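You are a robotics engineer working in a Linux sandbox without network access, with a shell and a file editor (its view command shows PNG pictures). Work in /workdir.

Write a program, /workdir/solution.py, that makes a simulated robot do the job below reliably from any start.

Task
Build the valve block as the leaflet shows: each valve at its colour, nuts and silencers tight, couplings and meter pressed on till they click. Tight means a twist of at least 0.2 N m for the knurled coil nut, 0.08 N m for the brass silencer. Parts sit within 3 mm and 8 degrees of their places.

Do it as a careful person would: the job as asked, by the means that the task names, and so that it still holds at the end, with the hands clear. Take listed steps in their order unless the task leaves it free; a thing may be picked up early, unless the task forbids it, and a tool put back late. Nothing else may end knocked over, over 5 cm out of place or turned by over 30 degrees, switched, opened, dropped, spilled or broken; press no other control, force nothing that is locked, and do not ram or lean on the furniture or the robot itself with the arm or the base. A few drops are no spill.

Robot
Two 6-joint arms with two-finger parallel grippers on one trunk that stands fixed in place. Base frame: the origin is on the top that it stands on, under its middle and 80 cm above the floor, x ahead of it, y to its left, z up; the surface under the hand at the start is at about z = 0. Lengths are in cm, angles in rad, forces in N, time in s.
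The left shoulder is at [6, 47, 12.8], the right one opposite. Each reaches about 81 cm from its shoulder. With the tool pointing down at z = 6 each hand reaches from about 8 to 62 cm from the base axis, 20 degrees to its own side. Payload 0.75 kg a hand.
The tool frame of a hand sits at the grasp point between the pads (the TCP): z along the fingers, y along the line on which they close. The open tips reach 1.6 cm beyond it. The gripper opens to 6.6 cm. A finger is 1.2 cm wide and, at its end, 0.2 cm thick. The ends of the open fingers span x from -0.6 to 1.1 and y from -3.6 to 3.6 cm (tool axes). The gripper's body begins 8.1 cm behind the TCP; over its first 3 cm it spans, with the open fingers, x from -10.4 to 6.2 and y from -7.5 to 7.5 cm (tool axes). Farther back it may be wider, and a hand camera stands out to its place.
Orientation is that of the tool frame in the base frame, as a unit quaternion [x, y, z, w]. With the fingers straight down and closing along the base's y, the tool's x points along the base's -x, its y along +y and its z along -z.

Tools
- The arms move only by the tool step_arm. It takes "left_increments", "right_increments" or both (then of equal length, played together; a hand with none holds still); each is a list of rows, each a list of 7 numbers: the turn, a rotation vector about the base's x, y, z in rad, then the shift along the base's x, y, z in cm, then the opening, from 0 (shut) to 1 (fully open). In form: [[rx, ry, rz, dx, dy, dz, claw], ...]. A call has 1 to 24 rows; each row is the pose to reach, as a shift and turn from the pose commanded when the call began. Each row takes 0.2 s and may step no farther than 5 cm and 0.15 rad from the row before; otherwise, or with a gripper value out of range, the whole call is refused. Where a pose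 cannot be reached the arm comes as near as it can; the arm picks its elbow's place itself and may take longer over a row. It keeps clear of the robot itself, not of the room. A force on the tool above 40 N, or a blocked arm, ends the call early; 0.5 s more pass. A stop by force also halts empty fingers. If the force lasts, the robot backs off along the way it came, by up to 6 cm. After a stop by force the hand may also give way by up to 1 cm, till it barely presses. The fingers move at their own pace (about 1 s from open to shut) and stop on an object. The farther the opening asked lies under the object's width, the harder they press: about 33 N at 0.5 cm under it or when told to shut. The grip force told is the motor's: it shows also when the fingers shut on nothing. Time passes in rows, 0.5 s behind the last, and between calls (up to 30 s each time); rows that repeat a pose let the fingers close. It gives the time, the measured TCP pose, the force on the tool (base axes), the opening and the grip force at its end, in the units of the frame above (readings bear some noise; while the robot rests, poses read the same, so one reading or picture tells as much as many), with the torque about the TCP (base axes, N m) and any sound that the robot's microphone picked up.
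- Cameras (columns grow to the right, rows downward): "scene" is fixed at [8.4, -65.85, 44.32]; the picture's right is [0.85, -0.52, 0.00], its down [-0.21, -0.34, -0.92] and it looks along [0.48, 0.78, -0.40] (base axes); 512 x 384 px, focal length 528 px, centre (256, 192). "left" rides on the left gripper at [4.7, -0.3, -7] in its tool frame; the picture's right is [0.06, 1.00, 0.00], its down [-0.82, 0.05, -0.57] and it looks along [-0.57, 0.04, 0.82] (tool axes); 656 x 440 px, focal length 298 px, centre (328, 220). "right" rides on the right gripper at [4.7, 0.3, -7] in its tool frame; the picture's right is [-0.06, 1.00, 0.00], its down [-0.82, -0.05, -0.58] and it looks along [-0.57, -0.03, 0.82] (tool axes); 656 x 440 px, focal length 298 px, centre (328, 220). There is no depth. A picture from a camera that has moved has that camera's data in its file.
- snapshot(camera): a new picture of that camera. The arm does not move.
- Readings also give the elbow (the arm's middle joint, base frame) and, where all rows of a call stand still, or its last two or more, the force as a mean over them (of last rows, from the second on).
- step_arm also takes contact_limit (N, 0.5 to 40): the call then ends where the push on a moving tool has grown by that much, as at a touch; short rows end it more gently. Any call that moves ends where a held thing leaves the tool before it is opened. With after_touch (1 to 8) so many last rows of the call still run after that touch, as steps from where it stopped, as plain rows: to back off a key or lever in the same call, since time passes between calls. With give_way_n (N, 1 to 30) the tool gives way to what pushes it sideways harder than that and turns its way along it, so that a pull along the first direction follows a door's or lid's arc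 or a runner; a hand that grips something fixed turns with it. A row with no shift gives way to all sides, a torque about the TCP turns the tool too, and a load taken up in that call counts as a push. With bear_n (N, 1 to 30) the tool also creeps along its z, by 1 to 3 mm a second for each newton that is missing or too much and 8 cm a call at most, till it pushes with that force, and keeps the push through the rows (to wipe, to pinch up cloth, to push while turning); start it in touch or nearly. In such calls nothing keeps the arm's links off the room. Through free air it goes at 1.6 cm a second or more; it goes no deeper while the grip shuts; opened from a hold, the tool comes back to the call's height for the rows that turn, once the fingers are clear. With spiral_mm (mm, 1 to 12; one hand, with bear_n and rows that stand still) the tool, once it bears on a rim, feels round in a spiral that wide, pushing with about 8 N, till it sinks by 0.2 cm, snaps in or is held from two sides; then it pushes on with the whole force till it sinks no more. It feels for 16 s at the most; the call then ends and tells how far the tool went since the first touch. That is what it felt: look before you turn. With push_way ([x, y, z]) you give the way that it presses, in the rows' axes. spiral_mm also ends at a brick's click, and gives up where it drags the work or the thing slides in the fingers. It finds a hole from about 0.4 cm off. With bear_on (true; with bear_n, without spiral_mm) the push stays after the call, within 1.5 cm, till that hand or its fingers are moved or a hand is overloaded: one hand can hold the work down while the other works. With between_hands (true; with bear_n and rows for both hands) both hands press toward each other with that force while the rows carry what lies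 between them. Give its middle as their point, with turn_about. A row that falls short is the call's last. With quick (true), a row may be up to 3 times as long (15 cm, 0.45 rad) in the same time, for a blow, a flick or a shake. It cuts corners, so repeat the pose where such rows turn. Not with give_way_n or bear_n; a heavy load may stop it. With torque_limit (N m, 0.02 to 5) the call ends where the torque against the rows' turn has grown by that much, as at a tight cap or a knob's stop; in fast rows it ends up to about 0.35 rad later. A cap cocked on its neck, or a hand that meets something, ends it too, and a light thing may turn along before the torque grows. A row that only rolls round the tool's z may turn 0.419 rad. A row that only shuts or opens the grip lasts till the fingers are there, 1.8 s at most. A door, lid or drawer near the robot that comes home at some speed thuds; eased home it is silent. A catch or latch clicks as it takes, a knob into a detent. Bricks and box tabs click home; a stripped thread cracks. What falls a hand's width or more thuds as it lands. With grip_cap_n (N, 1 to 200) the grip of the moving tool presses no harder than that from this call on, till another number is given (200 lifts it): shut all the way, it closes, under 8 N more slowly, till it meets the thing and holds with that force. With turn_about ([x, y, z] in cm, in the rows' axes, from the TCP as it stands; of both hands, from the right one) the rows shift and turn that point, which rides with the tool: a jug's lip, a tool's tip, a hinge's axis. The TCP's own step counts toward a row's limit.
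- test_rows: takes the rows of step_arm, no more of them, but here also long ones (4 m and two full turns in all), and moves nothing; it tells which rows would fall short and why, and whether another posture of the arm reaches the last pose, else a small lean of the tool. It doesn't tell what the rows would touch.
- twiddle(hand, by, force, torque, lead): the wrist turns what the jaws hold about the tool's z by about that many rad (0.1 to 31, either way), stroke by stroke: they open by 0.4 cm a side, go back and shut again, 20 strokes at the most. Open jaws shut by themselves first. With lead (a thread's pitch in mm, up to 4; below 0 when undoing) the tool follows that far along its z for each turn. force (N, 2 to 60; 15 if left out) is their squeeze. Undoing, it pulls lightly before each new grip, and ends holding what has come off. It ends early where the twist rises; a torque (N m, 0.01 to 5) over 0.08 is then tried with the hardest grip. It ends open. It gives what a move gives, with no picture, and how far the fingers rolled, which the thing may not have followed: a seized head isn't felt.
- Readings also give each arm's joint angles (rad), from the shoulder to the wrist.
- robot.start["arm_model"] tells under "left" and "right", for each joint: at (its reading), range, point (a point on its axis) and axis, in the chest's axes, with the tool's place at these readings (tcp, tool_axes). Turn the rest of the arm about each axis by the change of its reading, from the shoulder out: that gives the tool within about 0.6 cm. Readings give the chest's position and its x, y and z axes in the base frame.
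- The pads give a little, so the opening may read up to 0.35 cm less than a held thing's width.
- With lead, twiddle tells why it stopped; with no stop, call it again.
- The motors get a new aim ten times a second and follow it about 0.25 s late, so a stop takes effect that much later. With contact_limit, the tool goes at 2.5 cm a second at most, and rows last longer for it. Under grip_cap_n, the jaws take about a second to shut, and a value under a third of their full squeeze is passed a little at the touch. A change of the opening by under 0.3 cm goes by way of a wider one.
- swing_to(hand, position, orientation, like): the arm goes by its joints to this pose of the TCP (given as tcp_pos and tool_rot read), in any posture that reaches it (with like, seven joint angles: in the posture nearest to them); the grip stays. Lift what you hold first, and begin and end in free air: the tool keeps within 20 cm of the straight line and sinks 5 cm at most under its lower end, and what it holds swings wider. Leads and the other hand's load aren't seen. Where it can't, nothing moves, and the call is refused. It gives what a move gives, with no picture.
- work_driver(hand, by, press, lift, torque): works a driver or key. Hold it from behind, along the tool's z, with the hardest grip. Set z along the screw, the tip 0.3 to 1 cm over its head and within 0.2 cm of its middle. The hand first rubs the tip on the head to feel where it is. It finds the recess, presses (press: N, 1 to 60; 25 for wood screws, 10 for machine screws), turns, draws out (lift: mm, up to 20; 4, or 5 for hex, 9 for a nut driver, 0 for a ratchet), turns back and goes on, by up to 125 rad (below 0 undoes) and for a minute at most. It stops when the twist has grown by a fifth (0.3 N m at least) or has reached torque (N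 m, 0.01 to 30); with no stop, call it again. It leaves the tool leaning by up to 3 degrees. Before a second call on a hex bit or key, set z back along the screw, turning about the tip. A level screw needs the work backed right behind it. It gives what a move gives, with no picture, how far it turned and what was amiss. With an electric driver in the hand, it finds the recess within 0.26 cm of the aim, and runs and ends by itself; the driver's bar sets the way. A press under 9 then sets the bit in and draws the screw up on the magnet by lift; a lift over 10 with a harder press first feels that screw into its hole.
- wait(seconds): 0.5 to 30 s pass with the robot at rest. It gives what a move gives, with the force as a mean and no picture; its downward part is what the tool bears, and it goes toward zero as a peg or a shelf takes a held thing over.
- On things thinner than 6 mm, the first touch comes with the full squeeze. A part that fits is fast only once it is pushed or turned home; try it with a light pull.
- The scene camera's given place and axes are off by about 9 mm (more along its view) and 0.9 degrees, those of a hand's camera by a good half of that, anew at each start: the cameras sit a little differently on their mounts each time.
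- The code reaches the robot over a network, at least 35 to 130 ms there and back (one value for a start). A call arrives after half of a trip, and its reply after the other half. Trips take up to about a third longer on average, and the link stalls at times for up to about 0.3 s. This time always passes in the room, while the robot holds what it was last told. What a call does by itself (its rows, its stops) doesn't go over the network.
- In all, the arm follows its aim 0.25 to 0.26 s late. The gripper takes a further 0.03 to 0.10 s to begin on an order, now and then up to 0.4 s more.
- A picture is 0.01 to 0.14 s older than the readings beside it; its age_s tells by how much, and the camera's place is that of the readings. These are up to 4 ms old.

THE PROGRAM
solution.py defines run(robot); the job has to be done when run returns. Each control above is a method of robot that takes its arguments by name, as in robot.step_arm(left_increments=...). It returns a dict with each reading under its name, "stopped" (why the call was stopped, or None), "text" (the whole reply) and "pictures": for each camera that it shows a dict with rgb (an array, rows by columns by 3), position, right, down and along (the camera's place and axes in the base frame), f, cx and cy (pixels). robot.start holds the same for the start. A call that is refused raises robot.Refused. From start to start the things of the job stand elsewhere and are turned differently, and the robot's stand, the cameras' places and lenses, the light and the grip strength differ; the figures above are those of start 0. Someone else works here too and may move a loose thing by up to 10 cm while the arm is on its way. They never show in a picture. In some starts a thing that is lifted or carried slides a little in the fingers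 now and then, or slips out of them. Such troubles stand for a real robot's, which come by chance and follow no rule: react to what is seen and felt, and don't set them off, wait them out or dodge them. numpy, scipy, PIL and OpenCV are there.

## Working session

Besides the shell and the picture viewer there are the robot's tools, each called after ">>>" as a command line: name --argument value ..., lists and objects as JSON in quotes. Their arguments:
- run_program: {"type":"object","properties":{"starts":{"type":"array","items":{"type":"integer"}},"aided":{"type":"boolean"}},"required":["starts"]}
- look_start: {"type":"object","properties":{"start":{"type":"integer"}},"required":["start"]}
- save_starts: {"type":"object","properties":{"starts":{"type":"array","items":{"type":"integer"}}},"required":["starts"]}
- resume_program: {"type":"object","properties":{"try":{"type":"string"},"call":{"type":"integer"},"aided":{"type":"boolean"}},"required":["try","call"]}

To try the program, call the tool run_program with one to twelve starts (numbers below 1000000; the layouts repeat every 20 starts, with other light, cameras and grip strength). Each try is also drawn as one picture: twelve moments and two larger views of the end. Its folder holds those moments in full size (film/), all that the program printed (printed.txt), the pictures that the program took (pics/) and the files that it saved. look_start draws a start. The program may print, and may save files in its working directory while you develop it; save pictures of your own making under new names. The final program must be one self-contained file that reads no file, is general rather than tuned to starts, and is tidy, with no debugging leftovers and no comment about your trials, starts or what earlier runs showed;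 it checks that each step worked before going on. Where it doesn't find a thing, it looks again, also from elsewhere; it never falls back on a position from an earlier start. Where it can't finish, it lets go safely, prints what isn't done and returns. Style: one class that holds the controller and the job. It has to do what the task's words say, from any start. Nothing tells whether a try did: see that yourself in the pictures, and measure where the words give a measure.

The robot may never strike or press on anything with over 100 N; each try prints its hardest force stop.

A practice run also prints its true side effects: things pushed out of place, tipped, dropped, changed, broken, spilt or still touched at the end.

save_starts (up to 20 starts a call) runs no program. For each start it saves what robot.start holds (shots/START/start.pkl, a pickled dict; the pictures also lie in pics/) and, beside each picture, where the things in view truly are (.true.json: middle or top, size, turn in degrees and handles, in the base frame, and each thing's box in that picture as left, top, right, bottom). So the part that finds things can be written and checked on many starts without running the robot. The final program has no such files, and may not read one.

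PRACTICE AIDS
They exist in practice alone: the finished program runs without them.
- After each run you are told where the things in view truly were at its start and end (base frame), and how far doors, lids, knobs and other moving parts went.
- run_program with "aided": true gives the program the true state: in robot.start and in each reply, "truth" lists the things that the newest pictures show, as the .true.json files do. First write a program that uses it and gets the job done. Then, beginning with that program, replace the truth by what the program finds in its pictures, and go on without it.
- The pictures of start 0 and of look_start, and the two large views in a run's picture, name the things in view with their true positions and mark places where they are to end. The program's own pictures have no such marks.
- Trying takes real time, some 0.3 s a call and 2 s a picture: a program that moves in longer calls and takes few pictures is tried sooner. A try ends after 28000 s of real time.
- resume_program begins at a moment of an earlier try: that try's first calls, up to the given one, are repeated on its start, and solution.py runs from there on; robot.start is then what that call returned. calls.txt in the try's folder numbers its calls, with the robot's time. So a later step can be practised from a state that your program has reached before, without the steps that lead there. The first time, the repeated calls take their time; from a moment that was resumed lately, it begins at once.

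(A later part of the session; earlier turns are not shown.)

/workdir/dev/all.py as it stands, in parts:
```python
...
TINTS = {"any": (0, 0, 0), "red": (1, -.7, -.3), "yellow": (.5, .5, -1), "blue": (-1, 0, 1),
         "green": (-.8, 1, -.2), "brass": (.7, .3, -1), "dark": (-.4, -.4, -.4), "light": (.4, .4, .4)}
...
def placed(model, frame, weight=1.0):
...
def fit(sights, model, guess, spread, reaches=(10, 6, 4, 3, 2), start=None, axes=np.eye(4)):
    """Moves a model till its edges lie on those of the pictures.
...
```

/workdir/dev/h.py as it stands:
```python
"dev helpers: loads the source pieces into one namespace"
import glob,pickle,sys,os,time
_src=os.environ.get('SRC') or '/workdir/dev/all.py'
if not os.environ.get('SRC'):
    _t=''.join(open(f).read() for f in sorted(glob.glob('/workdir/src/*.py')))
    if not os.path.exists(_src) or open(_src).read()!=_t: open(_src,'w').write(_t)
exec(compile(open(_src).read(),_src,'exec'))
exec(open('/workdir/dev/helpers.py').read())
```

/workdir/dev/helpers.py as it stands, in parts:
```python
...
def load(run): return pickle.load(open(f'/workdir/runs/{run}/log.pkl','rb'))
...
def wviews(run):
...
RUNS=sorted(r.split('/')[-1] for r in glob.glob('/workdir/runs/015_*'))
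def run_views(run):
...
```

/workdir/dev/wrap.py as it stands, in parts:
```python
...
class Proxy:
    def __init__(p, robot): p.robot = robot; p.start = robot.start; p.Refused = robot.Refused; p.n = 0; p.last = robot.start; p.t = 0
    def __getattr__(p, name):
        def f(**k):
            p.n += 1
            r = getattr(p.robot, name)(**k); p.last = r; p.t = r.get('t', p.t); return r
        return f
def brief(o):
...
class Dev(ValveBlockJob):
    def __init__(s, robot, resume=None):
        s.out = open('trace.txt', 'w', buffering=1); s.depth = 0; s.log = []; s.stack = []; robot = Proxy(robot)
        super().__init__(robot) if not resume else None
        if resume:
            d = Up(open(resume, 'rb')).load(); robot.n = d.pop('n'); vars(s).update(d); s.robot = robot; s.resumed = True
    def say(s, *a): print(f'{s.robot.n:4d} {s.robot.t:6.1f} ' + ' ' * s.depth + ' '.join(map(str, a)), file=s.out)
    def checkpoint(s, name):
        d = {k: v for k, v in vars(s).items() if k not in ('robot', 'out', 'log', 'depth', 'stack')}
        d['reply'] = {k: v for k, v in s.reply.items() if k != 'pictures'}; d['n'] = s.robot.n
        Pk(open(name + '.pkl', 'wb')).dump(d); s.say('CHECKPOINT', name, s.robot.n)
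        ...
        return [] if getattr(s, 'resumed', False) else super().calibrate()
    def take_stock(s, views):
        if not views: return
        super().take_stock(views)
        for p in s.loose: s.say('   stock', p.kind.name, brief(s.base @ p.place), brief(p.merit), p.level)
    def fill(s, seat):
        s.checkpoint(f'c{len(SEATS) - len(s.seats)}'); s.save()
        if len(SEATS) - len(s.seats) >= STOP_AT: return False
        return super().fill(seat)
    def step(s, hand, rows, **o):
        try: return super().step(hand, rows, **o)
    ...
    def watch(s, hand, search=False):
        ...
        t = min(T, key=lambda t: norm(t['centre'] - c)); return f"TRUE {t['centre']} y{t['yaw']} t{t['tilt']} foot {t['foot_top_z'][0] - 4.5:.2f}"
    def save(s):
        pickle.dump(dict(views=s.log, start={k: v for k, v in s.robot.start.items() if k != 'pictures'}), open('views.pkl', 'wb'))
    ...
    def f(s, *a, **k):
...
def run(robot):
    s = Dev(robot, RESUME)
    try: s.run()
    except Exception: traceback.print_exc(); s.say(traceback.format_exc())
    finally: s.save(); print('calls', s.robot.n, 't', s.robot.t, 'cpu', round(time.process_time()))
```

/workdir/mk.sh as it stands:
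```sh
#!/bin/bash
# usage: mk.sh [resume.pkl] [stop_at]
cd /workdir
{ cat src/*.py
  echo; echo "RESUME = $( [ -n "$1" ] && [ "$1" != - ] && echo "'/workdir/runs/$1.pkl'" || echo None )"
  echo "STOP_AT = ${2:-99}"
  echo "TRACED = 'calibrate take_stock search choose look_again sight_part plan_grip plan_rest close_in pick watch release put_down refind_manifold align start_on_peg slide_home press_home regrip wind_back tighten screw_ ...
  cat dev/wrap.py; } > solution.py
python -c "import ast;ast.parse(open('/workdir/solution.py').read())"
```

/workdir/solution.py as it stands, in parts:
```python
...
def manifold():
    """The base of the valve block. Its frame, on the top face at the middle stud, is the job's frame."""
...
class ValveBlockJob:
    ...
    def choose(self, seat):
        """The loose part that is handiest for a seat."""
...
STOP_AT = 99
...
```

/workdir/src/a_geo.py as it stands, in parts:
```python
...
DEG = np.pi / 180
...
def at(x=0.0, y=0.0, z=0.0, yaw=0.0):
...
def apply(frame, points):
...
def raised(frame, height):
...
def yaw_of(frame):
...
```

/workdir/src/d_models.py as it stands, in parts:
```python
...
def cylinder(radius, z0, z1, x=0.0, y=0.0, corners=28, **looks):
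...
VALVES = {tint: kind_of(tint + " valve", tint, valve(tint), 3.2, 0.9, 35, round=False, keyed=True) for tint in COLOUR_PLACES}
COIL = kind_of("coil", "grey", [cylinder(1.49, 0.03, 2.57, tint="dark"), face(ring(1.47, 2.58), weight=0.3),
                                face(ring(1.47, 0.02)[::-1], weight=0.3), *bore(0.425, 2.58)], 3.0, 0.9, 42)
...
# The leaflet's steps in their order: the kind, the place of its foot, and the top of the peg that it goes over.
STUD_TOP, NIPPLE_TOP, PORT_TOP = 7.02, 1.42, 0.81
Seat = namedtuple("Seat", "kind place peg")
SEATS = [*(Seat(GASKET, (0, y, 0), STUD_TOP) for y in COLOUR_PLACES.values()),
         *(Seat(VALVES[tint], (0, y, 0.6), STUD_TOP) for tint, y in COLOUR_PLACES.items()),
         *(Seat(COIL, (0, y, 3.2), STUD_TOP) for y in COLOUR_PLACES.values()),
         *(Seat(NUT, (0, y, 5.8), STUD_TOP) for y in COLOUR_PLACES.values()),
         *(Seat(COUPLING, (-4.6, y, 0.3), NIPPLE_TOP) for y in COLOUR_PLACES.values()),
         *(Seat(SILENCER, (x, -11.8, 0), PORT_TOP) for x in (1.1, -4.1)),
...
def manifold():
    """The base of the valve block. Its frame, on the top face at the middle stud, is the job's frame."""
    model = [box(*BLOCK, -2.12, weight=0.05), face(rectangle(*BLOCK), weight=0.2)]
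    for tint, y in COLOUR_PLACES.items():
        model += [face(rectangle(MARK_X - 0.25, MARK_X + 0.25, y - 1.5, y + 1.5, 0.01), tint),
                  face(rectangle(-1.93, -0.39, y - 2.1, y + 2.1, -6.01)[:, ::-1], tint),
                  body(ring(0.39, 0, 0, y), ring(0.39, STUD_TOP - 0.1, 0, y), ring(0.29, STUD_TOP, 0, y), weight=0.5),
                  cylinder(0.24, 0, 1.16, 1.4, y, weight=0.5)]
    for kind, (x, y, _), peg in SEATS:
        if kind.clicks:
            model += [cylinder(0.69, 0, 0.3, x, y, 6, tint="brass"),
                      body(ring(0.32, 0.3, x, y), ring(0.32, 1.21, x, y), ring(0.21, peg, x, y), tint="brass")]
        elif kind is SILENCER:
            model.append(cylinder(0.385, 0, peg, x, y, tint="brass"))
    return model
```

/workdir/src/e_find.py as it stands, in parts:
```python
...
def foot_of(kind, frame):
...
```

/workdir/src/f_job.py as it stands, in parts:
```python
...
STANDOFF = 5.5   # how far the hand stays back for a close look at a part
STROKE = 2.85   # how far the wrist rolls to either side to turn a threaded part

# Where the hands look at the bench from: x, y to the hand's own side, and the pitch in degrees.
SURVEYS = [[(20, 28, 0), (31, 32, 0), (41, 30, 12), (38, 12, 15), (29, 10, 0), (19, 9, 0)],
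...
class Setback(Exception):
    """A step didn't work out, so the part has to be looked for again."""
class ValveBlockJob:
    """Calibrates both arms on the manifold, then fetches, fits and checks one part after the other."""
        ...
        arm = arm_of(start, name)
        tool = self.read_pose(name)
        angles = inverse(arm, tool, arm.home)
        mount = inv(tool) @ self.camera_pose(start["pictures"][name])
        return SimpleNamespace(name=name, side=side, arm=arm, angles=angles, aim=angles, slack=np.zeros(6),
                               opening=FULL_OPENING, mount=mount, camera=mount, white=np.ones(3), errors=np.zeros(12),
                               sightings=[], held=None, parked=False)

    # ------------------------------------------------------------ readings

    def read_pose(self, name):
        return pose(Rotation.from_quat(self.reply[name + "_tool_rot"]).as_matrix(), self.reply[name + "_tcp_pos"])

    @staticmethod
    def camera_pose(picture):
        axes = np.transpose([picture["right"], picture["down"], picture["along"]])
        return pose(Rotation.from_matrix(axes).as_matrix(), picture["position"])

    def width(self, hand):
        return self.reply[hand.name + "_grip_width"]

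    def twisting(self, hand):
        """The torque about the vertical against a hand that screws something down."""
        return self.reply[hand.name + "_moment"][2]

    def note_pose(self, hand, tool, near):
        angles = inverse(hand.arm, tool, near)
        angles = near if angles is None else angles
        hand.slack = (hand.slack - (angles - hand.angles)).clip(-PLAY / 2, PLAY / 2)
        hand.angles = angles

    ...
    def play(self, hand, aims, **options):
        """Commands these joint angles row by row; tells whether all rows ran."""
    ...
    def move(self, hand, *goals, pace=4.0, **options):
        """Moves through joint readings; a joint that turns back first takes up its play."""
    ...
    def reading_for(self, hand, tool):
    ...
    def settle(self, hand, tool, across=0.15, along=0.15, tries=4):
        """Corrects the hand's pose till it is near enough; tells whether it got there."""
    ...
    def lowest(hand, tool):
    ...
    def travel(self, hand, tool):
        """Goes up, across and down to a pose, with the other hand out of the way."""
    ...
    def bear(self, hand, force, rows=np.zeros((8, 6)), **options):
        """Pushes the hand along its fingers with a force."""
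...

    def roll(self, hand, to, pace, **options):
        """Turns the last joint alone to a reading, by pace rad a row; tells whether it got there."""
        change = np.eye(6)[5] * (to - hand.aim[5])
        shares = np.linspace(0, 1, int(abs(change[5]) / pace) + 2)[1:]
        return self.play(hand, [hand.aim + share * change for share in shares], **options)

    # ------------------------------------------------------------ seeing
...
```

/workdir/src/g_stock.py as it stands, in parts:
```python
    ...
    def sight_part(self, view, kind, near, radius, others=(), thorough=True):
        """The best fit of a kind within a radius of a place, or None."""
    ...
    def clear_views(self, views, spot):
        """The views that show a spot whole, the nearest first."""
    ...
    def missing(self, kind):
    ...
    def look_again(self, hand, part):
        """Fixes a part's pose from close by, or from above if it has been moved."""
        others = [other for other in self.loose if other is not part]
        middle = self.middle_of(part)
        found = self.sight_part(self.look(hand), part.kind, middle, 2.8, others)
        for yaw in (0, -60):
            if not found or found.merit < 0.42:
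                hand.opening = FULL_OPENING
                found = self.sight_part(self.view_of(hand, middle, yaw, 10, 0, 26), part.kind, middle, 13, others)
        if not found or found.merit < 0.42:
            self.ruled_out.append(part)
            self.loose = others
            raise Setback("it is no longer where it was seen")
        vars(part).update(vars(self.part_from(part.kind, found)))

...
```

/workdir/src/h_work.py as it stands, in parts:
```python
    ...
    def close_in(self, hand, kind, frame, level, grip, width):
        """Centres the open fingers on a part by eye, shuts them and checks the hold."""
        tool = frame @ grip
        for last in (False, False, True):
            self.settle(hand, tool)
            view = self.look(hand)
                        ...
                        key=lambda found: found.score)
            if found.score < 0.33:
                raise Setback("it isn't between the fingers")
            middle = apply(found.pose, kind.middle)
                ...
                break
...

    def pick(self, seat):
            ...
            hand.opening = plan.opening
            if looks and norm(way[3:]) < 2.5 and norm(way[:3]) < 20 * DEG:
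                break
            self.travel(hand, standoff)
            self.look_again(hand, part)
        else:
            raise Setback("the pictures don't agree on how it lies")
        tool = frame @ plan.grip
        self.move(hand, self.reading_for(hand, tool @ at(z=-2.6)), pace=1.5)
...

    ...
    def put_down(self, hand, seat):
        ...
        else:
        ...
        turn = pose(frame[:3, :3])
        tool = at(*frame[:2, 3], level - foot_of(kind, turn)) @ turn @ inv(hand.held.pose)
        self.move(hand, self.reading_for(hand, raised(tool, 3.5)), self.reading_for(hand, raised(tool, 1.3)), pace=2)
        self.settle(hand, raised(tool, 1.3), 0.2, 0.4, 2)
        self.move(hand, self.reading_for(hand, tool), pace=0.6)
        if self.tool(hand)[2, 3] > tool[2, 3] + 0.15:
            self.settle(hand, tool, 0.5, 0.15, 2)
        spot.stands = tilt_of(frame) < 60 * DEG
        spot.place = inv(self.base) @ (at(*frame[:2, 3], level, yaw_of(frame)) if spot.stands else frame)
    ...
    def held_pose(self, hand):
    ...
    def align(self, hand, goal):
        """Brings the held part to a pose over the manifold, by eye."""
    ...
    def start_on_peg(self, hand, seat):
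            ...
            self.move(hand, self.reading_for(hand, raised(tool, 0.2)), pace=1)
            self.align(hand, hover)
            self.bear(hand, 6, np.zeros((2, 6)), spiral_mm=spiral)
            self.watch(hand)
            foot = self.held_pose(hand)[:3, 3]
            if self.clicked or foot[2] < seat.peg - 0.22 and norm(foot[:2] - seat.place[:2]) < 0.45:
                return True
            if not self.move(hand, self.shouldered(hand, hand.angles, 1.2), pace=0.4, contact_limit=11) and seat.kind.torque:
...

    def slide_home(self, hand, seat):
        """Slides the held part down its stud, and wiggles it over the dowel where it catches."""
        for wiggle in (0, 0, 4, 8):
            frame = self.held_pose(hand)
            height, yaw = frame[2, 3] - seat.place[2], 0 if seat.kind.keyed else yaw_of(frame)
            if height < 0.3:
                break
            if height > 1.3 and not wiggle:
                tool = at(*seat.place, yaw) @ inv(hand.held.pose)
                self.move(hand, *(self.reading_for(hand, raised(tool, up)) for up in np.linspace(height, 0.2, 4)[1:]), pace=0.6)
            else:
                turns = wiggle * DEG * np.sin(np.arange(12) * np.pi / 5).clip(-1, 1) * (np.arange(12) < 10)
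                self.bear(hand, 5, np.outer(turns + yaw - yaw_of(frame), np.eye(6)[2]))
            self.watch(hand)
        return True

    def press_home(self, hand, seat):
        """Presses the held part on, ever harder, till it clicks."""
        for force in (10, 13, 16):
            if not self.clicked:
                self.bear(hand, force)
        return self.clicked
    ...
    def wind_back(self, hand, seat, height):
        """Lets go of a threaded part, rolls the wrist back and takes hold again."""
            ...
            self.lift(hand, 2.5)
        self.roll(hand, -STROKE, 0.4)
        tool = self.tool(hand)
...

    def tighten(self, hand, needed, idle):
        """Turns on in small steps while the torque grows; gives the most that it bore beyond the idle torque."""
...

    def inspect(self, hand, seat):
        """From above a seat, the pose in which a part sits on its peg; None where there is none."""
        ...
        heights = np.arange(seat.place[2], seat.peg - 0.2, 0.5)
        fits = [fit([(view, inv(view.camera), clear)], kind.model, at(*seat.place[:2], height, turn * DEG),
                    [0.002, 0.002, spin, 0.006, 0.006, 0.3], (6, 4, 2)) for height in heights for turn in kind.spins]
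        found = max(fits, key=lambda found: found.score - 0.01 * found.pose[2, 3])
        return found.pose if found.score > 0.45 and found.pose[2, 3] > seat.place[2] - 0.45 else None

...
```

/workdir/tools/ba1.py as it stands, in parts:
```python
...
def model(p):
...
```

```bash
cd /workdir; tail -50 runs/013_start29/printed.txt | cut -c1-220; echo; grep -n -i -E "silencer|roll" runs/014_start29/printed.txt | cut -c1-200 | tail -40; python tools/pv.py 016_start0 "[286,288,322,326,335,264,357,244]" 4 1.0 170,60,490,400
```

```text
  settle [-0.03  0.05  0.4 ] [0.17 0.03 0.29] [0.17 0.02 0.27] [-0.03  0.04  0.03]
shut t 263.8 F [1.1, 2.3, -0.7] M [-0.07, 0.05, 0.0] w 2.41 27.9 lag [ 0.33  2.51 -3.42 -1.19  4.    0.46]  
roll {'torque_limit': 0.15} t 278.1 F [-5.6, -13.0, -5.1] M [0.25, -0.19, 0.06] w 2.41 27.8 lag [ 0.51  1.94 -2.33 -1.44  2.87 -0.08]  
   rolled 5.78 moved [-0.05  0.03 -0.05]
   block True drift [ 0.02 -0.01 -0.15] tool [0.06 0.08 7.79] axis [0.25 0.29] nut [ 0.   -0.    5.77] 0.41
   TRUE knurled coil nut [30.1, -0.2, 11.1] 30.0 0 [5.8 7.3]
roll {} t 282.8 F [0.8, 0.1, 2.2] M [-0.13, 0.16, -0.02] w 3.82 0.1 lag [ 0.17  2.2  -4.59 -0.78  4.85  0.59]  
   rolled -5.8 moved [0.1  0.08 0.92]
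   block True drift [-0.11  0.02  0.14] tool [0.11 0.21 8.86] axis [0.33 0.77] nut [-0.   -0.    5.85] 0.74
   TRUE knurled coil nut [30.1, -0.2, 11.1] 30.0 0 [5.8 7.3]
  settle [-0.11 -0.21 -1.02] [0.12 0.04 0.48] [0.19 0.14 0.59] [0.16 0.   0.41] [ 0.09 -0.04  0.29]
shut t 287.2 F [0.4, 1.6, -0.5] M [-0.08, 0.0, -0.08] w 2.41 28.1 lag [ 0.41  3.07 -3.49 -0.84  4.32  0.47]  
roll {'torque_limit': 0.15} t 293.0 F [4.3, 6.3, 4.0] M [-0.21, 0.16, -0.16] w 2.41 28.2 lag [0. 0. 0. 0. 0. 0.] stopped in row 14 (right hand): the torque grew by the amount asked; the commanded pose is now the measured
   rolled 1.49 moved [ 0.1  -0.07  0.03]
   block True drift [-0.15 -0.05 -0.1 ] tool [ 0.09 -0.12  7.48] axis [-1.88  0.59] nut [-0.01 -0.01  5.74] 0.73
   TRUE knurled coil nut [30.2, -0.1, 11.0] -54.0 0 [5.8 7.3]
CHECKPOINT nut_down 213
roll {} t 294.4 F [4.1, 8.5, 3.4] M [-0.14, 0.19, 0.13] w 2.41 28.3 lag [ 0.    0.   -0.   -0.01  0.   -1.93]  
   rolled 0.01 moved [-0.14 -0.03 -0.01]
   block True drift [-0.01 -0.01  0.02] tool [ 0.09 -0.12  7.49] axis [-1.82  0.58] nut [-0.01 -0.01  5.75] 0.73
   TRUE knurled coil nut [30.2, -0.1, 11.0] -54.0 0 [5.8 7.3]
roll {} t 295.8 F [2.6, 7.4, 3.2] M [-0.07, 0.13, 0.15] w 2.41 27.9 lag [ 0.03 -0.02  0.04 -0.06 -0.   -2.12]  
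   rolled 0.04 moved [-0.16 -0.04 -0.  ]
   block True drift [ 0.01 -0.    0.  ] tool [ 0.09 -0.12  7.48] axis [-1.79  0.56] nut [-0.01 -0.01  5.74] 0.72
   TRUE knurled coil nut [30.2, -0.1, 11.0] -56.0 0 [5.8 7.3]
roll {} t 297.1 F [-4.0, -7.4, -0.7] M [0.29, -0.02, 0.18] w 2.41 28.2 lag [ 0.05 -0.01  0.01 -0.12  0.03 -2.21]  
   rolled 0.04 moved [-0.15 -0.05  0.01]
   block True drift [-0.02  0.01 -0.01] tool [ 0.07 -0.13  7.48] axis [-1.61  0.62] nut [-0.01 -0.01  5.74] 0.69
   TRUE knurled coil nut [30.2, -0.1, 11.0] -58.0 0 [5.8 7.3]
roll {} t 298.6 F [-3.0, -8.5, 0.2] M [0.31, -0.08, 0.21] w 2.41 28.2 lag [ 0.17  0.   -0.02 -0.41  0.05 -2.15]  
   rolled 0.04 moved [-0.16 -0.02  0.  ]
   block True drift [ 0.   -0.    0.01] tool [ 0.06 -0.13  7.49] axis [-1.42  0.47] nut [-0.01 -0.01  5.75] 0.67
   TRUE knurled coil nut [30.2, -0.1, 11.0] -61.0 0 [5.8 7.3]
roll {} t 299.9 F [3.4, 7.2, 3.1] M [-0.16, 0.12, 0.25] w 2.41 28.3 lag [ 0.11  0.02 -0.04 -0.24  0.08 -2.4 ]  
   rolled 0.04 moved [-0.16 -0.02 -0.01]
   block True drift [0.01 0.   0.  ] tool [ 0.06 -0.13  7.49] axis [-1.5   0.57] nut [-0.01 -0.01  5.74] 0.65
   TRUE knurled coil nut [30.2, -0.1, 11.0] -62.0 0 [5.8 7.3]
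roll {} t 301.3 F [-1.8, -0.6, 0.1] M [0.12, 0.02, 0.24] w 2.41 27.7 lag [ 0.19  0.03 -0.06 -0.41  0.12 -2.24]  
   rolled 0.04 moved [-0.15 -0.02  0.01]
   block True drift [-0.02  0.   -0.01] tool [ 0.04 -0.13  7.5 ] axis [-1.27  0.49] nut [-0.01 -0.    5.75] 0.64
   TRUE knurled coil nut [30.2, -0.1, 11.0] -64.0 0 [5.8 7.3]
roll {} t 302.8 F [-5.7, -12.6, -1.2] M [0.32, -0.25, 0.26] w 2.41 27.6 lag [ 0.21  0.15 -0.28 -0.47  0.35 -2.36]  
   rolled 0.04 moved [-0.16 -0.02 -0.01]
   block True drift [ 0.06 -0.    0.01] tool [ 0.05 -0.14  7.49] axis [-1.36  0.5 ] nut [-0.01 -0.01  5.72] 0.66
   TRUE knurled coil nut [30.2, -0.1, 11.0] -65.0 0 [5.8 7.3]
roll {} t 304.1 F [6.1, 11.0, 7.5] M [-0.3, 0.08, 0.29] w 2.43 28.1 lag [ 0.24  0.18 -0.32 -0.52  0.38 -2.72]  
   rolled 0.03 moved [-0.13 -0.   -0.  ]
   block True drift [-0.04  0.    0.03] tool [ 0.04 -0.13  7.5 ] axis [-1.3   0.46] nut [-0.01 -0.01  5.74] 0.67
   TRUE knurled coil nut [30.2, -0.1, 11.0] -66.0 0 [5.8 7.3]
open t 305.7 F [-1.0, -1.1, -1.7] M [0.24, -0.01, 0.0] w 4.43 0.0 lag [ 0.14 -0.16  0.26 -0.01 -0.13  2.19]  

86:roll {} t 273.3 F [2.1, 4.4, -2.3] M [0.2, -0.18, 0.03] w 3.06 0.1 lag [-0.22 -0.4   2.39  0.25 -1.57  0.13]  
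87:   rolled -5.78 moved [-0.09 -0.14 -0.49]
88:   block False drift [0. 0. 0.] tool [ -4.46 -12.47   1.55] axis [0.05 0.37] silencer [ -4.11 -11.79   0.54] 0.39
89:   TRUE brass silencer [26.0, -11.5, 6.4] -123.0 0 [0.4 3.4]
92:roll {'torque_limit': 0.07} t 284.3 F [1.5, 1.0, 1.3] M [-0.18, 0.19, -0.06] w 0.0 21.8 lag [0. 0. 0. 0. 0. 0.] stopped in row 13 (right hand): the held thing left the tool; the commanded pose is n
93:   rolled 1.4 moved [ 0.73 -0.8  -0.03]
94:   block True drift [ 0.17 -0.03 -0.11] tool [ -2.83 -12.34   2.96] axis [ 1.92 -0.66] silencer [ -4.1  -11.8    0.33] 0.44
95:   TRUE brass silencer [25.9, -11.2, 6.4] -162.0 0 [0.4 3.4]
96:roll {} t 285.7 F [2.3, 4.3, 1.8] M [-0.16, 0.16, -0.04] w 0.0 21.5 lag [-0.07  0.02 -0.01  0.1  -0.13 -0.47]  
97:   rolled 0.04 moved [-0.1  -0.   -0.01]
98:   block False drift [0. 0. 0.] tool [ -2.78 -12.27   2.94] axis [ 1.45 -0.89] silencer [ -4.1  -11.8    0.37] 0.42
99:   TRUE brass silencer [25.9, -11.2, 6.4] -162.0 0 [0.4 3.4]
100:roll {} t 287.1 F [3.4, 4.5, 1.9] M [-0.17, 0.21, -0.03] w 0.0 21.5 lag [-0.07 -0.01  0.04  0.03 -0.16 -0.43]  
101:   rolled 0.05 moved [-0.14 -0.09  0.  ]
102:   block False drift [0. 0. 0.] tool [ -2.77 -12.29   2.94] axis [ 1.46 -0.91] silencer [ -4.1  -11.8    0.39] 0.44
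103:   TRUE brass silencer [25.9, -11.2, 6.4] -162.0 0 [0.4 3.4]
104:roll {} t 288.4 F [0.2, 2.2, 0.7] M [-0.08, 0.11, -0.01] w 0.0 21.8 lag [-0.03  0.03  0.01 -0.18 -0.2  -0.48]  
105:   rolled 0.05 moved [-0.1  -0.06 -0.01]
106:   block False drift [0. 0. 0.] tool [ -2.74 -12.32   2.95] axis [ 1.59 -0.97] silencer [ -4.1  -11.8    0.37] 0.44
107:   TRUE brass silencer [25.9, -11.2, 6.4] -162.0 0 [0.4 3.4]
108:roll {} t 289.9 F [0.5, 1.1, 0.4] M [-0.17, 0.12, -0.01] w 0.0 21.7 lag [-0.13  0.    0.04  0.01 -0.19 -0.48]  
109:   rolled 0.05 moved [-0.13 -0.05 -0.01]
110:   block False drift [0. 0. 0.] tool [ -2.74 -12.36   2.94] axis [ 1.5  -0.96] silencer [ -4.1  -11.8    0.31] 0.45
111:   TRUE brass silencer [25.9, -11.2, 6.4] -162.0 0 [0.4 3.4]
112:roll {} t 291.1 F [-0.3, -1.2, 0.1] M [0.17, -0.21, 0.1] w 0.0 22.0 lag [-0.17 -0.01  0.01 -0.08 -0.05 -0.62]  
113:   rolled 0.05 moved [-0.1  -0.06  0.01]
114:   block False drift [0. 0. 0.] tool [ -2.73 -12.39   2.95] axis [ 1.58 -1.06] silencer [ -4.1  -11.8    0.36] 0.58
115:   TRUE brass silencer [25.9, -11.2, 6.4] -162.0 0 [0.4 3.4]
116:roll {} t 292.5 F [1.6, 0.4, 1.5] M [-0.11, 0.16, -0.01] w 0.0 22.1 lag [-0.11 -0.    0.04 -0.29 -0.09 -0.5 ]  
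117:   rolled 0.05 moved [-0.08 -0.04 -0.01]
118:   block False drift [0. 0. 0.] tool [ -2.71 -12.42   2.94] axis [ 1.66 -1.09] silencer [ -4.1  -11.8    0.39] 0.6
119:   TRUE brass silencer [25.9, -11.2, 6.4] -162.0 0 [0.4 3.4]
120:roll {} t 293.8 F [-0.8, -3.6, -0.7] M [0.16, -0.2, 0.08] w 0.0 21.5 lag [-0.17  0.03 -0.01 -0.24  0.04 -0.68]  
121:   rolled 0.05 moved [-0.08 -0.05  0.  ]
122:   block False drift [0. 0. 0.] tool [ -2.66 -12.45   2.95] axis [ 1.67 -1.12] silencer [ -4.1  -11.8    0.33] 0.0
123:   TRUE brass silencer [25.9, -11.2, 6.4] -162.0 0 [0.4 3.4]
124:roll {} t 295.2 F [1.4, 0.2, 1.6] M [0.02, 0.09, -0.01] w 0.0 22.3 lag [-0.07  0.02  0.02 -0.47  0.04 -0.05]  
125:   rolled 0.06 moved [-0.13 -0.03 -0.  ]
126:   block False drift [0. 0. 0.] tool [ -2.63 -12.46   2.94] axis [ 1.77 -1.19] silencer [ -4.1  -11.8    0.33] 0.0
127:   TRUE brass silencer [25.9, -11.2, 6.4] -162.0 0 [0.4 3.4]
```

View /tmp/a.png

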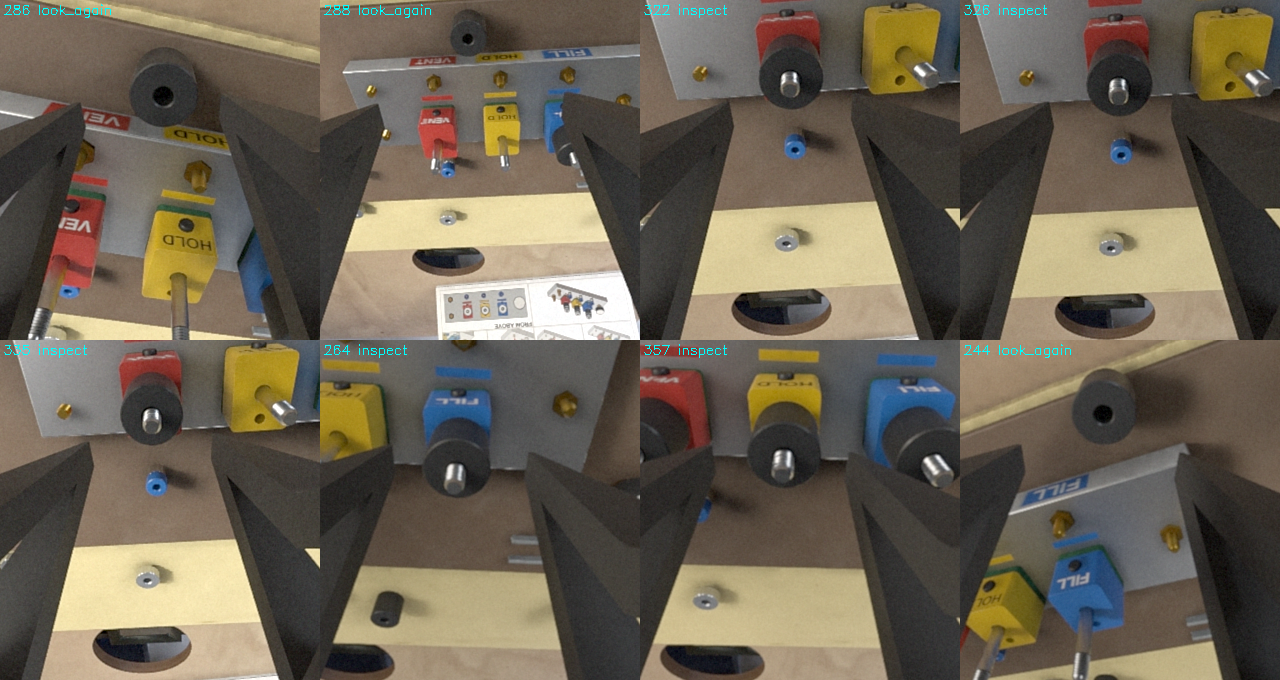

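```bash
cd /workdir; cat > tools/coil.py <<'E'
import sys; sys.path.insert(0,'/workdir/dev')
from h import *
G=run_views('016_start0')
s=ValveBlockJob(SimpleNamespace(start=load(RUNS[0])['start']))
def settint(t):
    COIL.model[0]=COIL.model[0]._replace(tint=t)
TINTS['c1']=(-1,0,.6); TINTS['c2']=(-1,-.2,.9)
data=[]
for r in RUNS:
    D,V=wviews(r); 
    for t in D['truth']:
        if t['kind'] is COIL:
            s.base=D['base']; s.bench=inv(s.base)
            for v in s.clear_views(V,t['c'])[:2]: data.append((r,D['base'],v,t['c'],t['tilt']))
for n in (244,286,288,290,306):
    v=G(n); data.append((n,v.base,v,np.array([-9.67,10.64,-.9] if n==244 else [-8.5,-2.7,-.9]),0))
for tint in ('dark','any','c1','c2'):
    settint(tint); R=[]
    for r,base,v,c,tilt in data:
        if tilt>5: continue
        s.base=base; s.bench=inv(base); f=s.sight_part(v,COIL,c,2.5,thorough=False)
        R.append((c[2]>-1.3,f.merit if f else 0,f.score if f else 0,norm((apply(f.pose,COIL.middle)-c)[:2]) if f else 9))
    R=np.array(R)
    for m in (0,1): print(tint,'mat' if m else 'board',np.percentile(R[R[:,0]==m,1],[0,10,25,50]),np.percentile(R[R[:,0]==m,2],[0,10,25,50]),np.percentile(R[R[:,0]==m,3],[50,90,100]))
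    print('  ',R[-5:,1])
E
timeout 500 python tools/coil.py
```

```text
dark board [0.12 0.19 0.56 0.7 ] [0.21 0.29 0.76 0.85] [0.57 1.13 1.64]
dark mat [0.07 0.4  0.47 0.66] [0.32 0.58 0.62 0.69] [0.46 0.7  3.12]
   [0.67 0.4  0.46 0.41 0.42]
any board [0.09 0.18 0.58 0.72] [0.18 0.29 0.75 0.86] [0.57 1.12 1.69]
any mat [0.08 0.33 0.49 0.71] [0.33 0.63 0.66 0.74] [0.46 0.7  3.4 ]
   [0.72 0.45 0.51 0.43 0.47]
c1 board [0.11 0.29 0.57 0.7 ] [0.18 0.43 0.76 0.86] [0.55 1.07 1.38]
c1 mat [0.07 0.35 0.46 0.66] [0.28 0.57 0.61 0.7 ] [0.46 0.7  6.19]
   [0.7  0.42 0.46 0.4  0.42]
c2 board [0.11 0.28 0.58 0.71] [0.19 0.43 0.75 0.86] [0.56 1.06 1.38]
c2 mat [0.07 0.34 0.46 0.66] [0.28 0.57 0.61 0.71] [0.46 0.7  6.19]
   [0.71 0.41 0.46 0.4  0.41]
```

```bash
cd /workdir; cp -r src dev/src_v1; python - <<'E'
import re
def sub(f,a,b,n=1):
    p='/workdir/src/'+f; t=open(p).read(); assert t.count(a)>=1,(f,a); open(p,'w').write(t.replace(a,b) if n==0 else t.replace(a,b,n))
sub('d_models.py','cylinder(1.49, 0.03, 2.57, tint="dark"), face','cylinder(1.49, 0.03, 2.57), face')
sub('g_stock.py','found.merit < 0.42','found.merit < 0.34',0)
# the wrist's sense
sub('f_job.py','''    def roll(self, hand, to, pace, **options):
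        """Turns the last joint alone to a reading, by pace rad a row; tells whether it got there."""
        change = np.eye(6)[5] * (to - hand.aim[5])
        shares = np.linspace(0, 1, int(abs(change[5]) / pace) + 2)[1:]
        return self.play(hand, [hand.aim + share * change for share in shares], **options)
''','''    @staticmethod
    def rolled(hand):
        """How far the last joint is told to roll, clockwise as seen from behind the hand."""
        return -hand.side * hand.aim[5]

    def roll(self, hand, by, pace, still=0, **options):
        """Rolls the last joint alone, by pace rad a row; tells whether it got there."""
        shares = [*np.linspace(0, 1, int(abs(by) / pace) + 2)[1:], *[1] * still]
        return self.play(hand, [hand.aim - np.eye(6)[5] * hand.side * by * share for share in shares], **options)
''')
sub('h_work.py','self.roll(hand, -STROKE, 0.4)','self.roll(hand, -STROKE - self.rolled(hand), 0.41)')
t=open('/workdir/src/h_work.py').read()
a=t.index('    def tighten('); b=t.index('    def inspect(')
t=t[:a]+'''    def tighten(self, hand, needed):
        """Turns on in small steps while the torque grows; tells whether the part is tight then."""
        torques = []
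        while len(torques) < 8 and self.rolled(hand) < STROKE + 0.05:
            self.roll(hand, 0.04 + 0.25 * needed, 0.05, still=3)
            torques.append(self.twisting(hand) - IDLE_TORQUE)
            if torques[-1] > 1.25 * needed + 0.02 or len(torques) > 1 and max(torques[-2:]) < 0.025:
                break
        return len(torques) > 1 and np.sort(torques)[-2:].mean() > needed

    def screw_home(self, hand, seat):
        """Screws the held part down stroke by stroke; tells whether it is tight."""
        kind = seat.kind
        height = np.clip(self.held_pose(hand)[2, 3], seat.place[2], seat.peg - 0.44)
        for _ in range(12):
            start = self.rolled(hand)
            pace = 0.3 if height > seat.place[2] + 0.2 else 0.2
            for _ in range(4):
                if self.roll(hand, STROKE - self.rolled(hand), pace, torque_limit=0.04 + 0.55 * kind.torque):
                    break
                if self.tighten(hand, kind.torque):
                    return True
                if self.rolled(hand) > STROKE - 0.5:
                    break
            height = max(seat.place[2], height - kind.pitch * (self.rolled(hand) - start) / (2 * np.pi))
            self.wind_back(hand, seat, height)
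        return False

'''+t[b:]
open('/workdir/src/h_work.py','w').write(t)
sub('f_job.py','''STROKE = 2.85   # how far the wrist rolls to either side to turn a threaded part
''','''STROKE = 2.85   # how far the wrist rolls to either side to turn a threaded part
IDLE_TORQUE = 0.035   # the share of the wrist's own friction in its torque reading
''')
# straight push first
sub('h_work.py','''            self.align(hand, hover)
            self.bear(hand, 6, np.zeros((2, 6)), spiral_mm=spiral)
''','''            self.align(hand, hover)
            if not (seat.kind.torque or seat.kind.clicks):
                self.move(hand, self.reading_for(hand, raised(hover, -1.05) @ inv(hand.held.pose)), pace=0.4)
            if self.held_pose(hand)[2, 3] > seat.peg - 0.3:
                self.bear(hand, 6, np.zeros((2, 6)), spiral_mm=spiral)
''')
t=open('/workdir/src/h_work.py').read()
a=t.index('    def slide_home('); b=t.index('    def press_home(')
t=t[:a]+'''    def slide_home(self, hand, seat):
        """Slides the held part down its stud, and wiggles it over the dowel where it catches."""
        low = max(seat.place[2] + 0.1, DOWEL_TOP - 0.55)
        stops = [DOWEL_TOP + 0.4, low] if low < DOWEL_TOP else [low]
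        for stop in stops:
            frame = self.held_pose(hand)
            if frame[2, 3] > stop + 0.25:
                tool = at(*seat.place[:2], 0, 0 if seat.kind.keyed else yaw_of(frame)) @ inv(hand.held.pose)
                heights = np.linspace(frame[2, 3], stop, 2 + int((frame[2, 3] - stop) / 1.8))[1:]
                self.move(hand, *(self.reading_for(hand, raised(tool, height)) for height in heights), pace=0.7)
                self.watch(hand)
        for wiggle in (3, 7):
            frame = self.held_pose(hand)
            if frame[2, 3] < low + 0.3:
                break
            turns = wiggle * DEG * np.sin(np.arange(12) * np.pi / 5) * (np.arange(12) < 10)
            self.bear(hand, 5, np.outer(turns - seat.kind.keyed * yaw_of(frame), np.eye(6)[2]))
            self.watch(hand)
        return True

'''+t[b:]
open('/workdir/src/h_work.py','w').write(t)
sub('d_models.py','STUD_TOP, NIPPLE_TOP, PORT_TOP = 7.02, 1.42, 0.81','STUD_TOP, DOWEL_TOP, NIPPLE_TOP, PORT_TOP = 7.02, 1.16, 1.42, 0.81')
sub('d_models.py','cylinder(0.24, 0, 1.16, 1.4, y','cylinder(0.24, 0, DOWEL_TOP, 1.4, y')
# inspection with what hides the part
sub('h_work.py','''        fits = [fit([(view, inv(view.camera), clear)], kind.model, at(*seat.place[:2], height, turn * DEG),
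                    [0.002, 0.002, spin, 0.006, 0.006, 0.3], (6, 4, 2)) for height in heights for turn in kind.spins]
''','''        screens = [shape for shape in self.scene[1:] if shape.planes is not None
                   and norm((shape.points.mean(0) - seat.place)[:2]) < 7 and shape.points[:, 2].max() > seat.place[2] + 0.1]
        guesses = [at(*seat.place[:2], height, turn * DEG) for height in heights for turn in kind.spins]
        fits = [fit([(view, inv(view.camera), clear)], kind.model + placed(screens, inv(guess), 0), guess,
                    [0.002, 0.002, spin, 0.006, 0.006, 0.3], (6, 4, 2)) for guess in guesses]
''')
sub('h_work.py','return found.pose if found.score > 0.45 and','self.note("inspect", found.score, found.pose)\n        return found.pose if found.score > 0.42 and')
sub('f_job.py','''    # ------------------------------------------------------------ readings
''','''    def note(self, *things):
        pass

    # ------------------------------------------------------------ readings
''')
sub('h_work.py','''            if found.score < 0.33:
''','''            self.note("close", found.score, found.pose)
            if found.score < 0.33:
''')
# putting down
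sub('h_work.py','''        tool = at(*frame[:2, 3], level - foot_of(kind, turn)) @ turn @ inv(hand.held.pose)
''','''        tool = at(*frame[:2, 3]) @ turn @ inv(hand.held.pose)
        tool = raised(tool, level + 0.08 - self.lowest(hand, tool))
''')
sub('h_work.py','''        if self.tool(hand)[2, 3] > tool[2, 3] + 0.15:
            self.settle(hand, tool, 0.5, 0.15, 2)
''','''        if self.tool(hand)[2, 3] > tool[2, 3] + 0.2:
            self.settle(hand, tool, 0.5, 0.2, 1)
''')
sub('h_work.py','''            if looks and norm(way[3:]) < 2.5 and norm(way[:3]) < 20 * DEG:
                break
            self.travel(hand, standoff)
            self.look_again(hand, part)
        else:
            raise Setback("the pictures don't agree on how it lies")
''','''            if looks and norm(way[3:]) < 2.5 and norm(way[:3]) < 20 * DEG:
                break
            self.travel(hand, standoff)
            if looks < 3:
                self.look_again(hand, part)
''')
E
python - <<'E'
p='/workdir/dev/wrap.py'; t=open(p).read()
t=t.replace('''    def checkpoint(s, name):''','''    def note(s, *a): s.say('  note', *map(brief, a))
    def checkpoint(s, name):''')
t=t.replace('''        if len(SEATS) - len(s.seats) >= STOP_AT: return False
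        return super().fill(seat)
''','''        if s.robot.t > STOP_AT: return False
        t, n = s.robot.t, s.robot.n
        ok = super().fill(seat)
        s.summary.append(f"{seat.kind.name[:3]}{s.robot.t - t:.0f}{'' if ok else 'FAIL'}")
        return True
''')
t=t.replace('''        super().__init__(robot) if not resume else None
''','''        super().__init__(robot) if not resume else None
        s.summary = []; job = JOBS.get(int(os.getcwd().split('start')[-1]))
        if job and not resume: s.seats = [SEATS[i] for i in job]
''')
t=t.replace("s.checkpoint(f'c{len(SEATS) - len(s.seats)}')","s.checkpoint(f'c{SEATS.index(seat)}')")
t=t.replace('''    def take_stock(s, views):
        if not views: return
        super().take_stock(views)
''','''    def take_stock(s, views):
        if not views: return
        seats = s.seats
        if not s.summary and not s.loose: s.seats = list(SEATS)
        super().take_stock(views); s.seats = seats
''')
t=t.replace('''    def missing_''','')
t=t.replace('''    def save(s):''','''    def missing(s, kind): return max(0, super().missing(kind))
    def save(s):''')
t=t.replace('''    try: s.run()
''','''    import builtins, resource
    def quiet(*a):
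        s.say('PRINT', *a)
        if not str(a[0]).endswith('fitted'): builtins.print(f'{s.robot.n}', *a)
    globals()['print'] = lambda *a, **k: builtins.print(*a, **k) if k else quiet(*a)
    try: s.run()
''')
t=t.replace("print('calls', s.robot.n, 't', s.robot.t, 'cpu', round(time.process_time()))","builtins.print(' '.join(s.summary), 'cpu', round(time.process_time()), 'MB', resource.getrusage(0).ru_maxrss // 1024)")
open(p,'w').write(t)
p='/workdir/mk.sh'; t=open(p).read()
t=t.replace('echo "STOP_AT = ${2:-99}"','echo "STOP_AT = ${2:-2400}"; echo "JOBS = ${JOBS:-dict()}"')
open(p,'w').write(t)
E
grep -n "for attempt in range" src/h_work.py
```

```text
288:        for attempt in range(7):
```

```bash
cd /workdir; python - <<'E'
p='/workdir/dev/wrap.py'; t=open(p).read()
t=t.replace('''            p.n += 1
''','''            p.n += 1
            if p.t > STOP_AT + 150: raise SystemExit
''')
t=t.replace("    except Exception: traceback","    except SystemExit: builtins.print('CUT OFF')\n    except Exception: traceback")
t=t.replace('''    def save(s):''','''    def choose(s, seat):
        part = super().choose(seat)
        return min((p for p in s.loose if p.kind is seat.kind), key=lambda p: (p.stands, p is not part)) if JOBS and not any(p.merit == 1 for p in s.loose if p.kind is seat.kind) else part
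    def save(s):''')
open(p,'w').write(t)
E
JOBS='{200:[0,3,6,9],201:[2,5,8,11],202:[2,5,8,11],203:[1,4,7,10],210:[1,4,7,10],211:[12,13,14,17,15],204:[15,16,17],205:[15,16,12,13],216:[12,13,14,17,16],206:[17,12,15],213:[0,3,6,9],212:[2,5,8,11]}' ./mk.sh - 450
cat > tools/smoke.py <<'E'
"replays the first calls of a try with a fake kinematic robot, to catch plain errors"
import subprocess
print(subprocess.run('python -m pyflakes /workdir/solution.py 2>/dev/null || python -m py_compile /workdir/solution.py',shell=True,capture_output=True,text=True).stdout)
E
python tools/smoke.py; python - <<'E'
import sys; sys.path.insert(0,'/workdir/dev')
from h import *
G=run_views('016_start0')
s=ValveBlockJob(SimpleNamespace(start=load(RUNS[0])['start']))
s.note=lambda *a:print('   ',a[0],round(a[1],2),a[2][:3,3])
for n,i in ((75,0),(178,3),(264,6),(322,7),(326,7),(304,7),(357,8)):
    v=G(n); s.base=v.base; s.scene=manifold()
    for st in SEATS[:i]: s.scene+=placed(st.kind.model,at(*st.place),.5)
    s.look=lambda h:v; v.hand=s.hands[0]; v.hand.sightings=[1]; t=time.time(); s.inspect(None,SEATS[i]); print(n,time.time()-t)
E
```

```text
    inspect 0.6 [0.   6.01 0.06]
75 0.2183060646057129
    inspect 0.88 [-0.    5.99  0.56]
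178 0.19275903701782227
    inspect 0.58 [0.   6.   3.04]
264 0.17261910438537598
    inspect 0.45 [ 0.   -6.    3.25]
322 0.16930365562438965
    inspect 0.54 [ 0.   -6.    3.24]
326 0.17497897148132324
    inspect 0.17 [-0.   -6.    2.99]
304 0.20670247077941895
    inspect 0.67 [0.   0.   3.05]
357 0.2331249713897705
```

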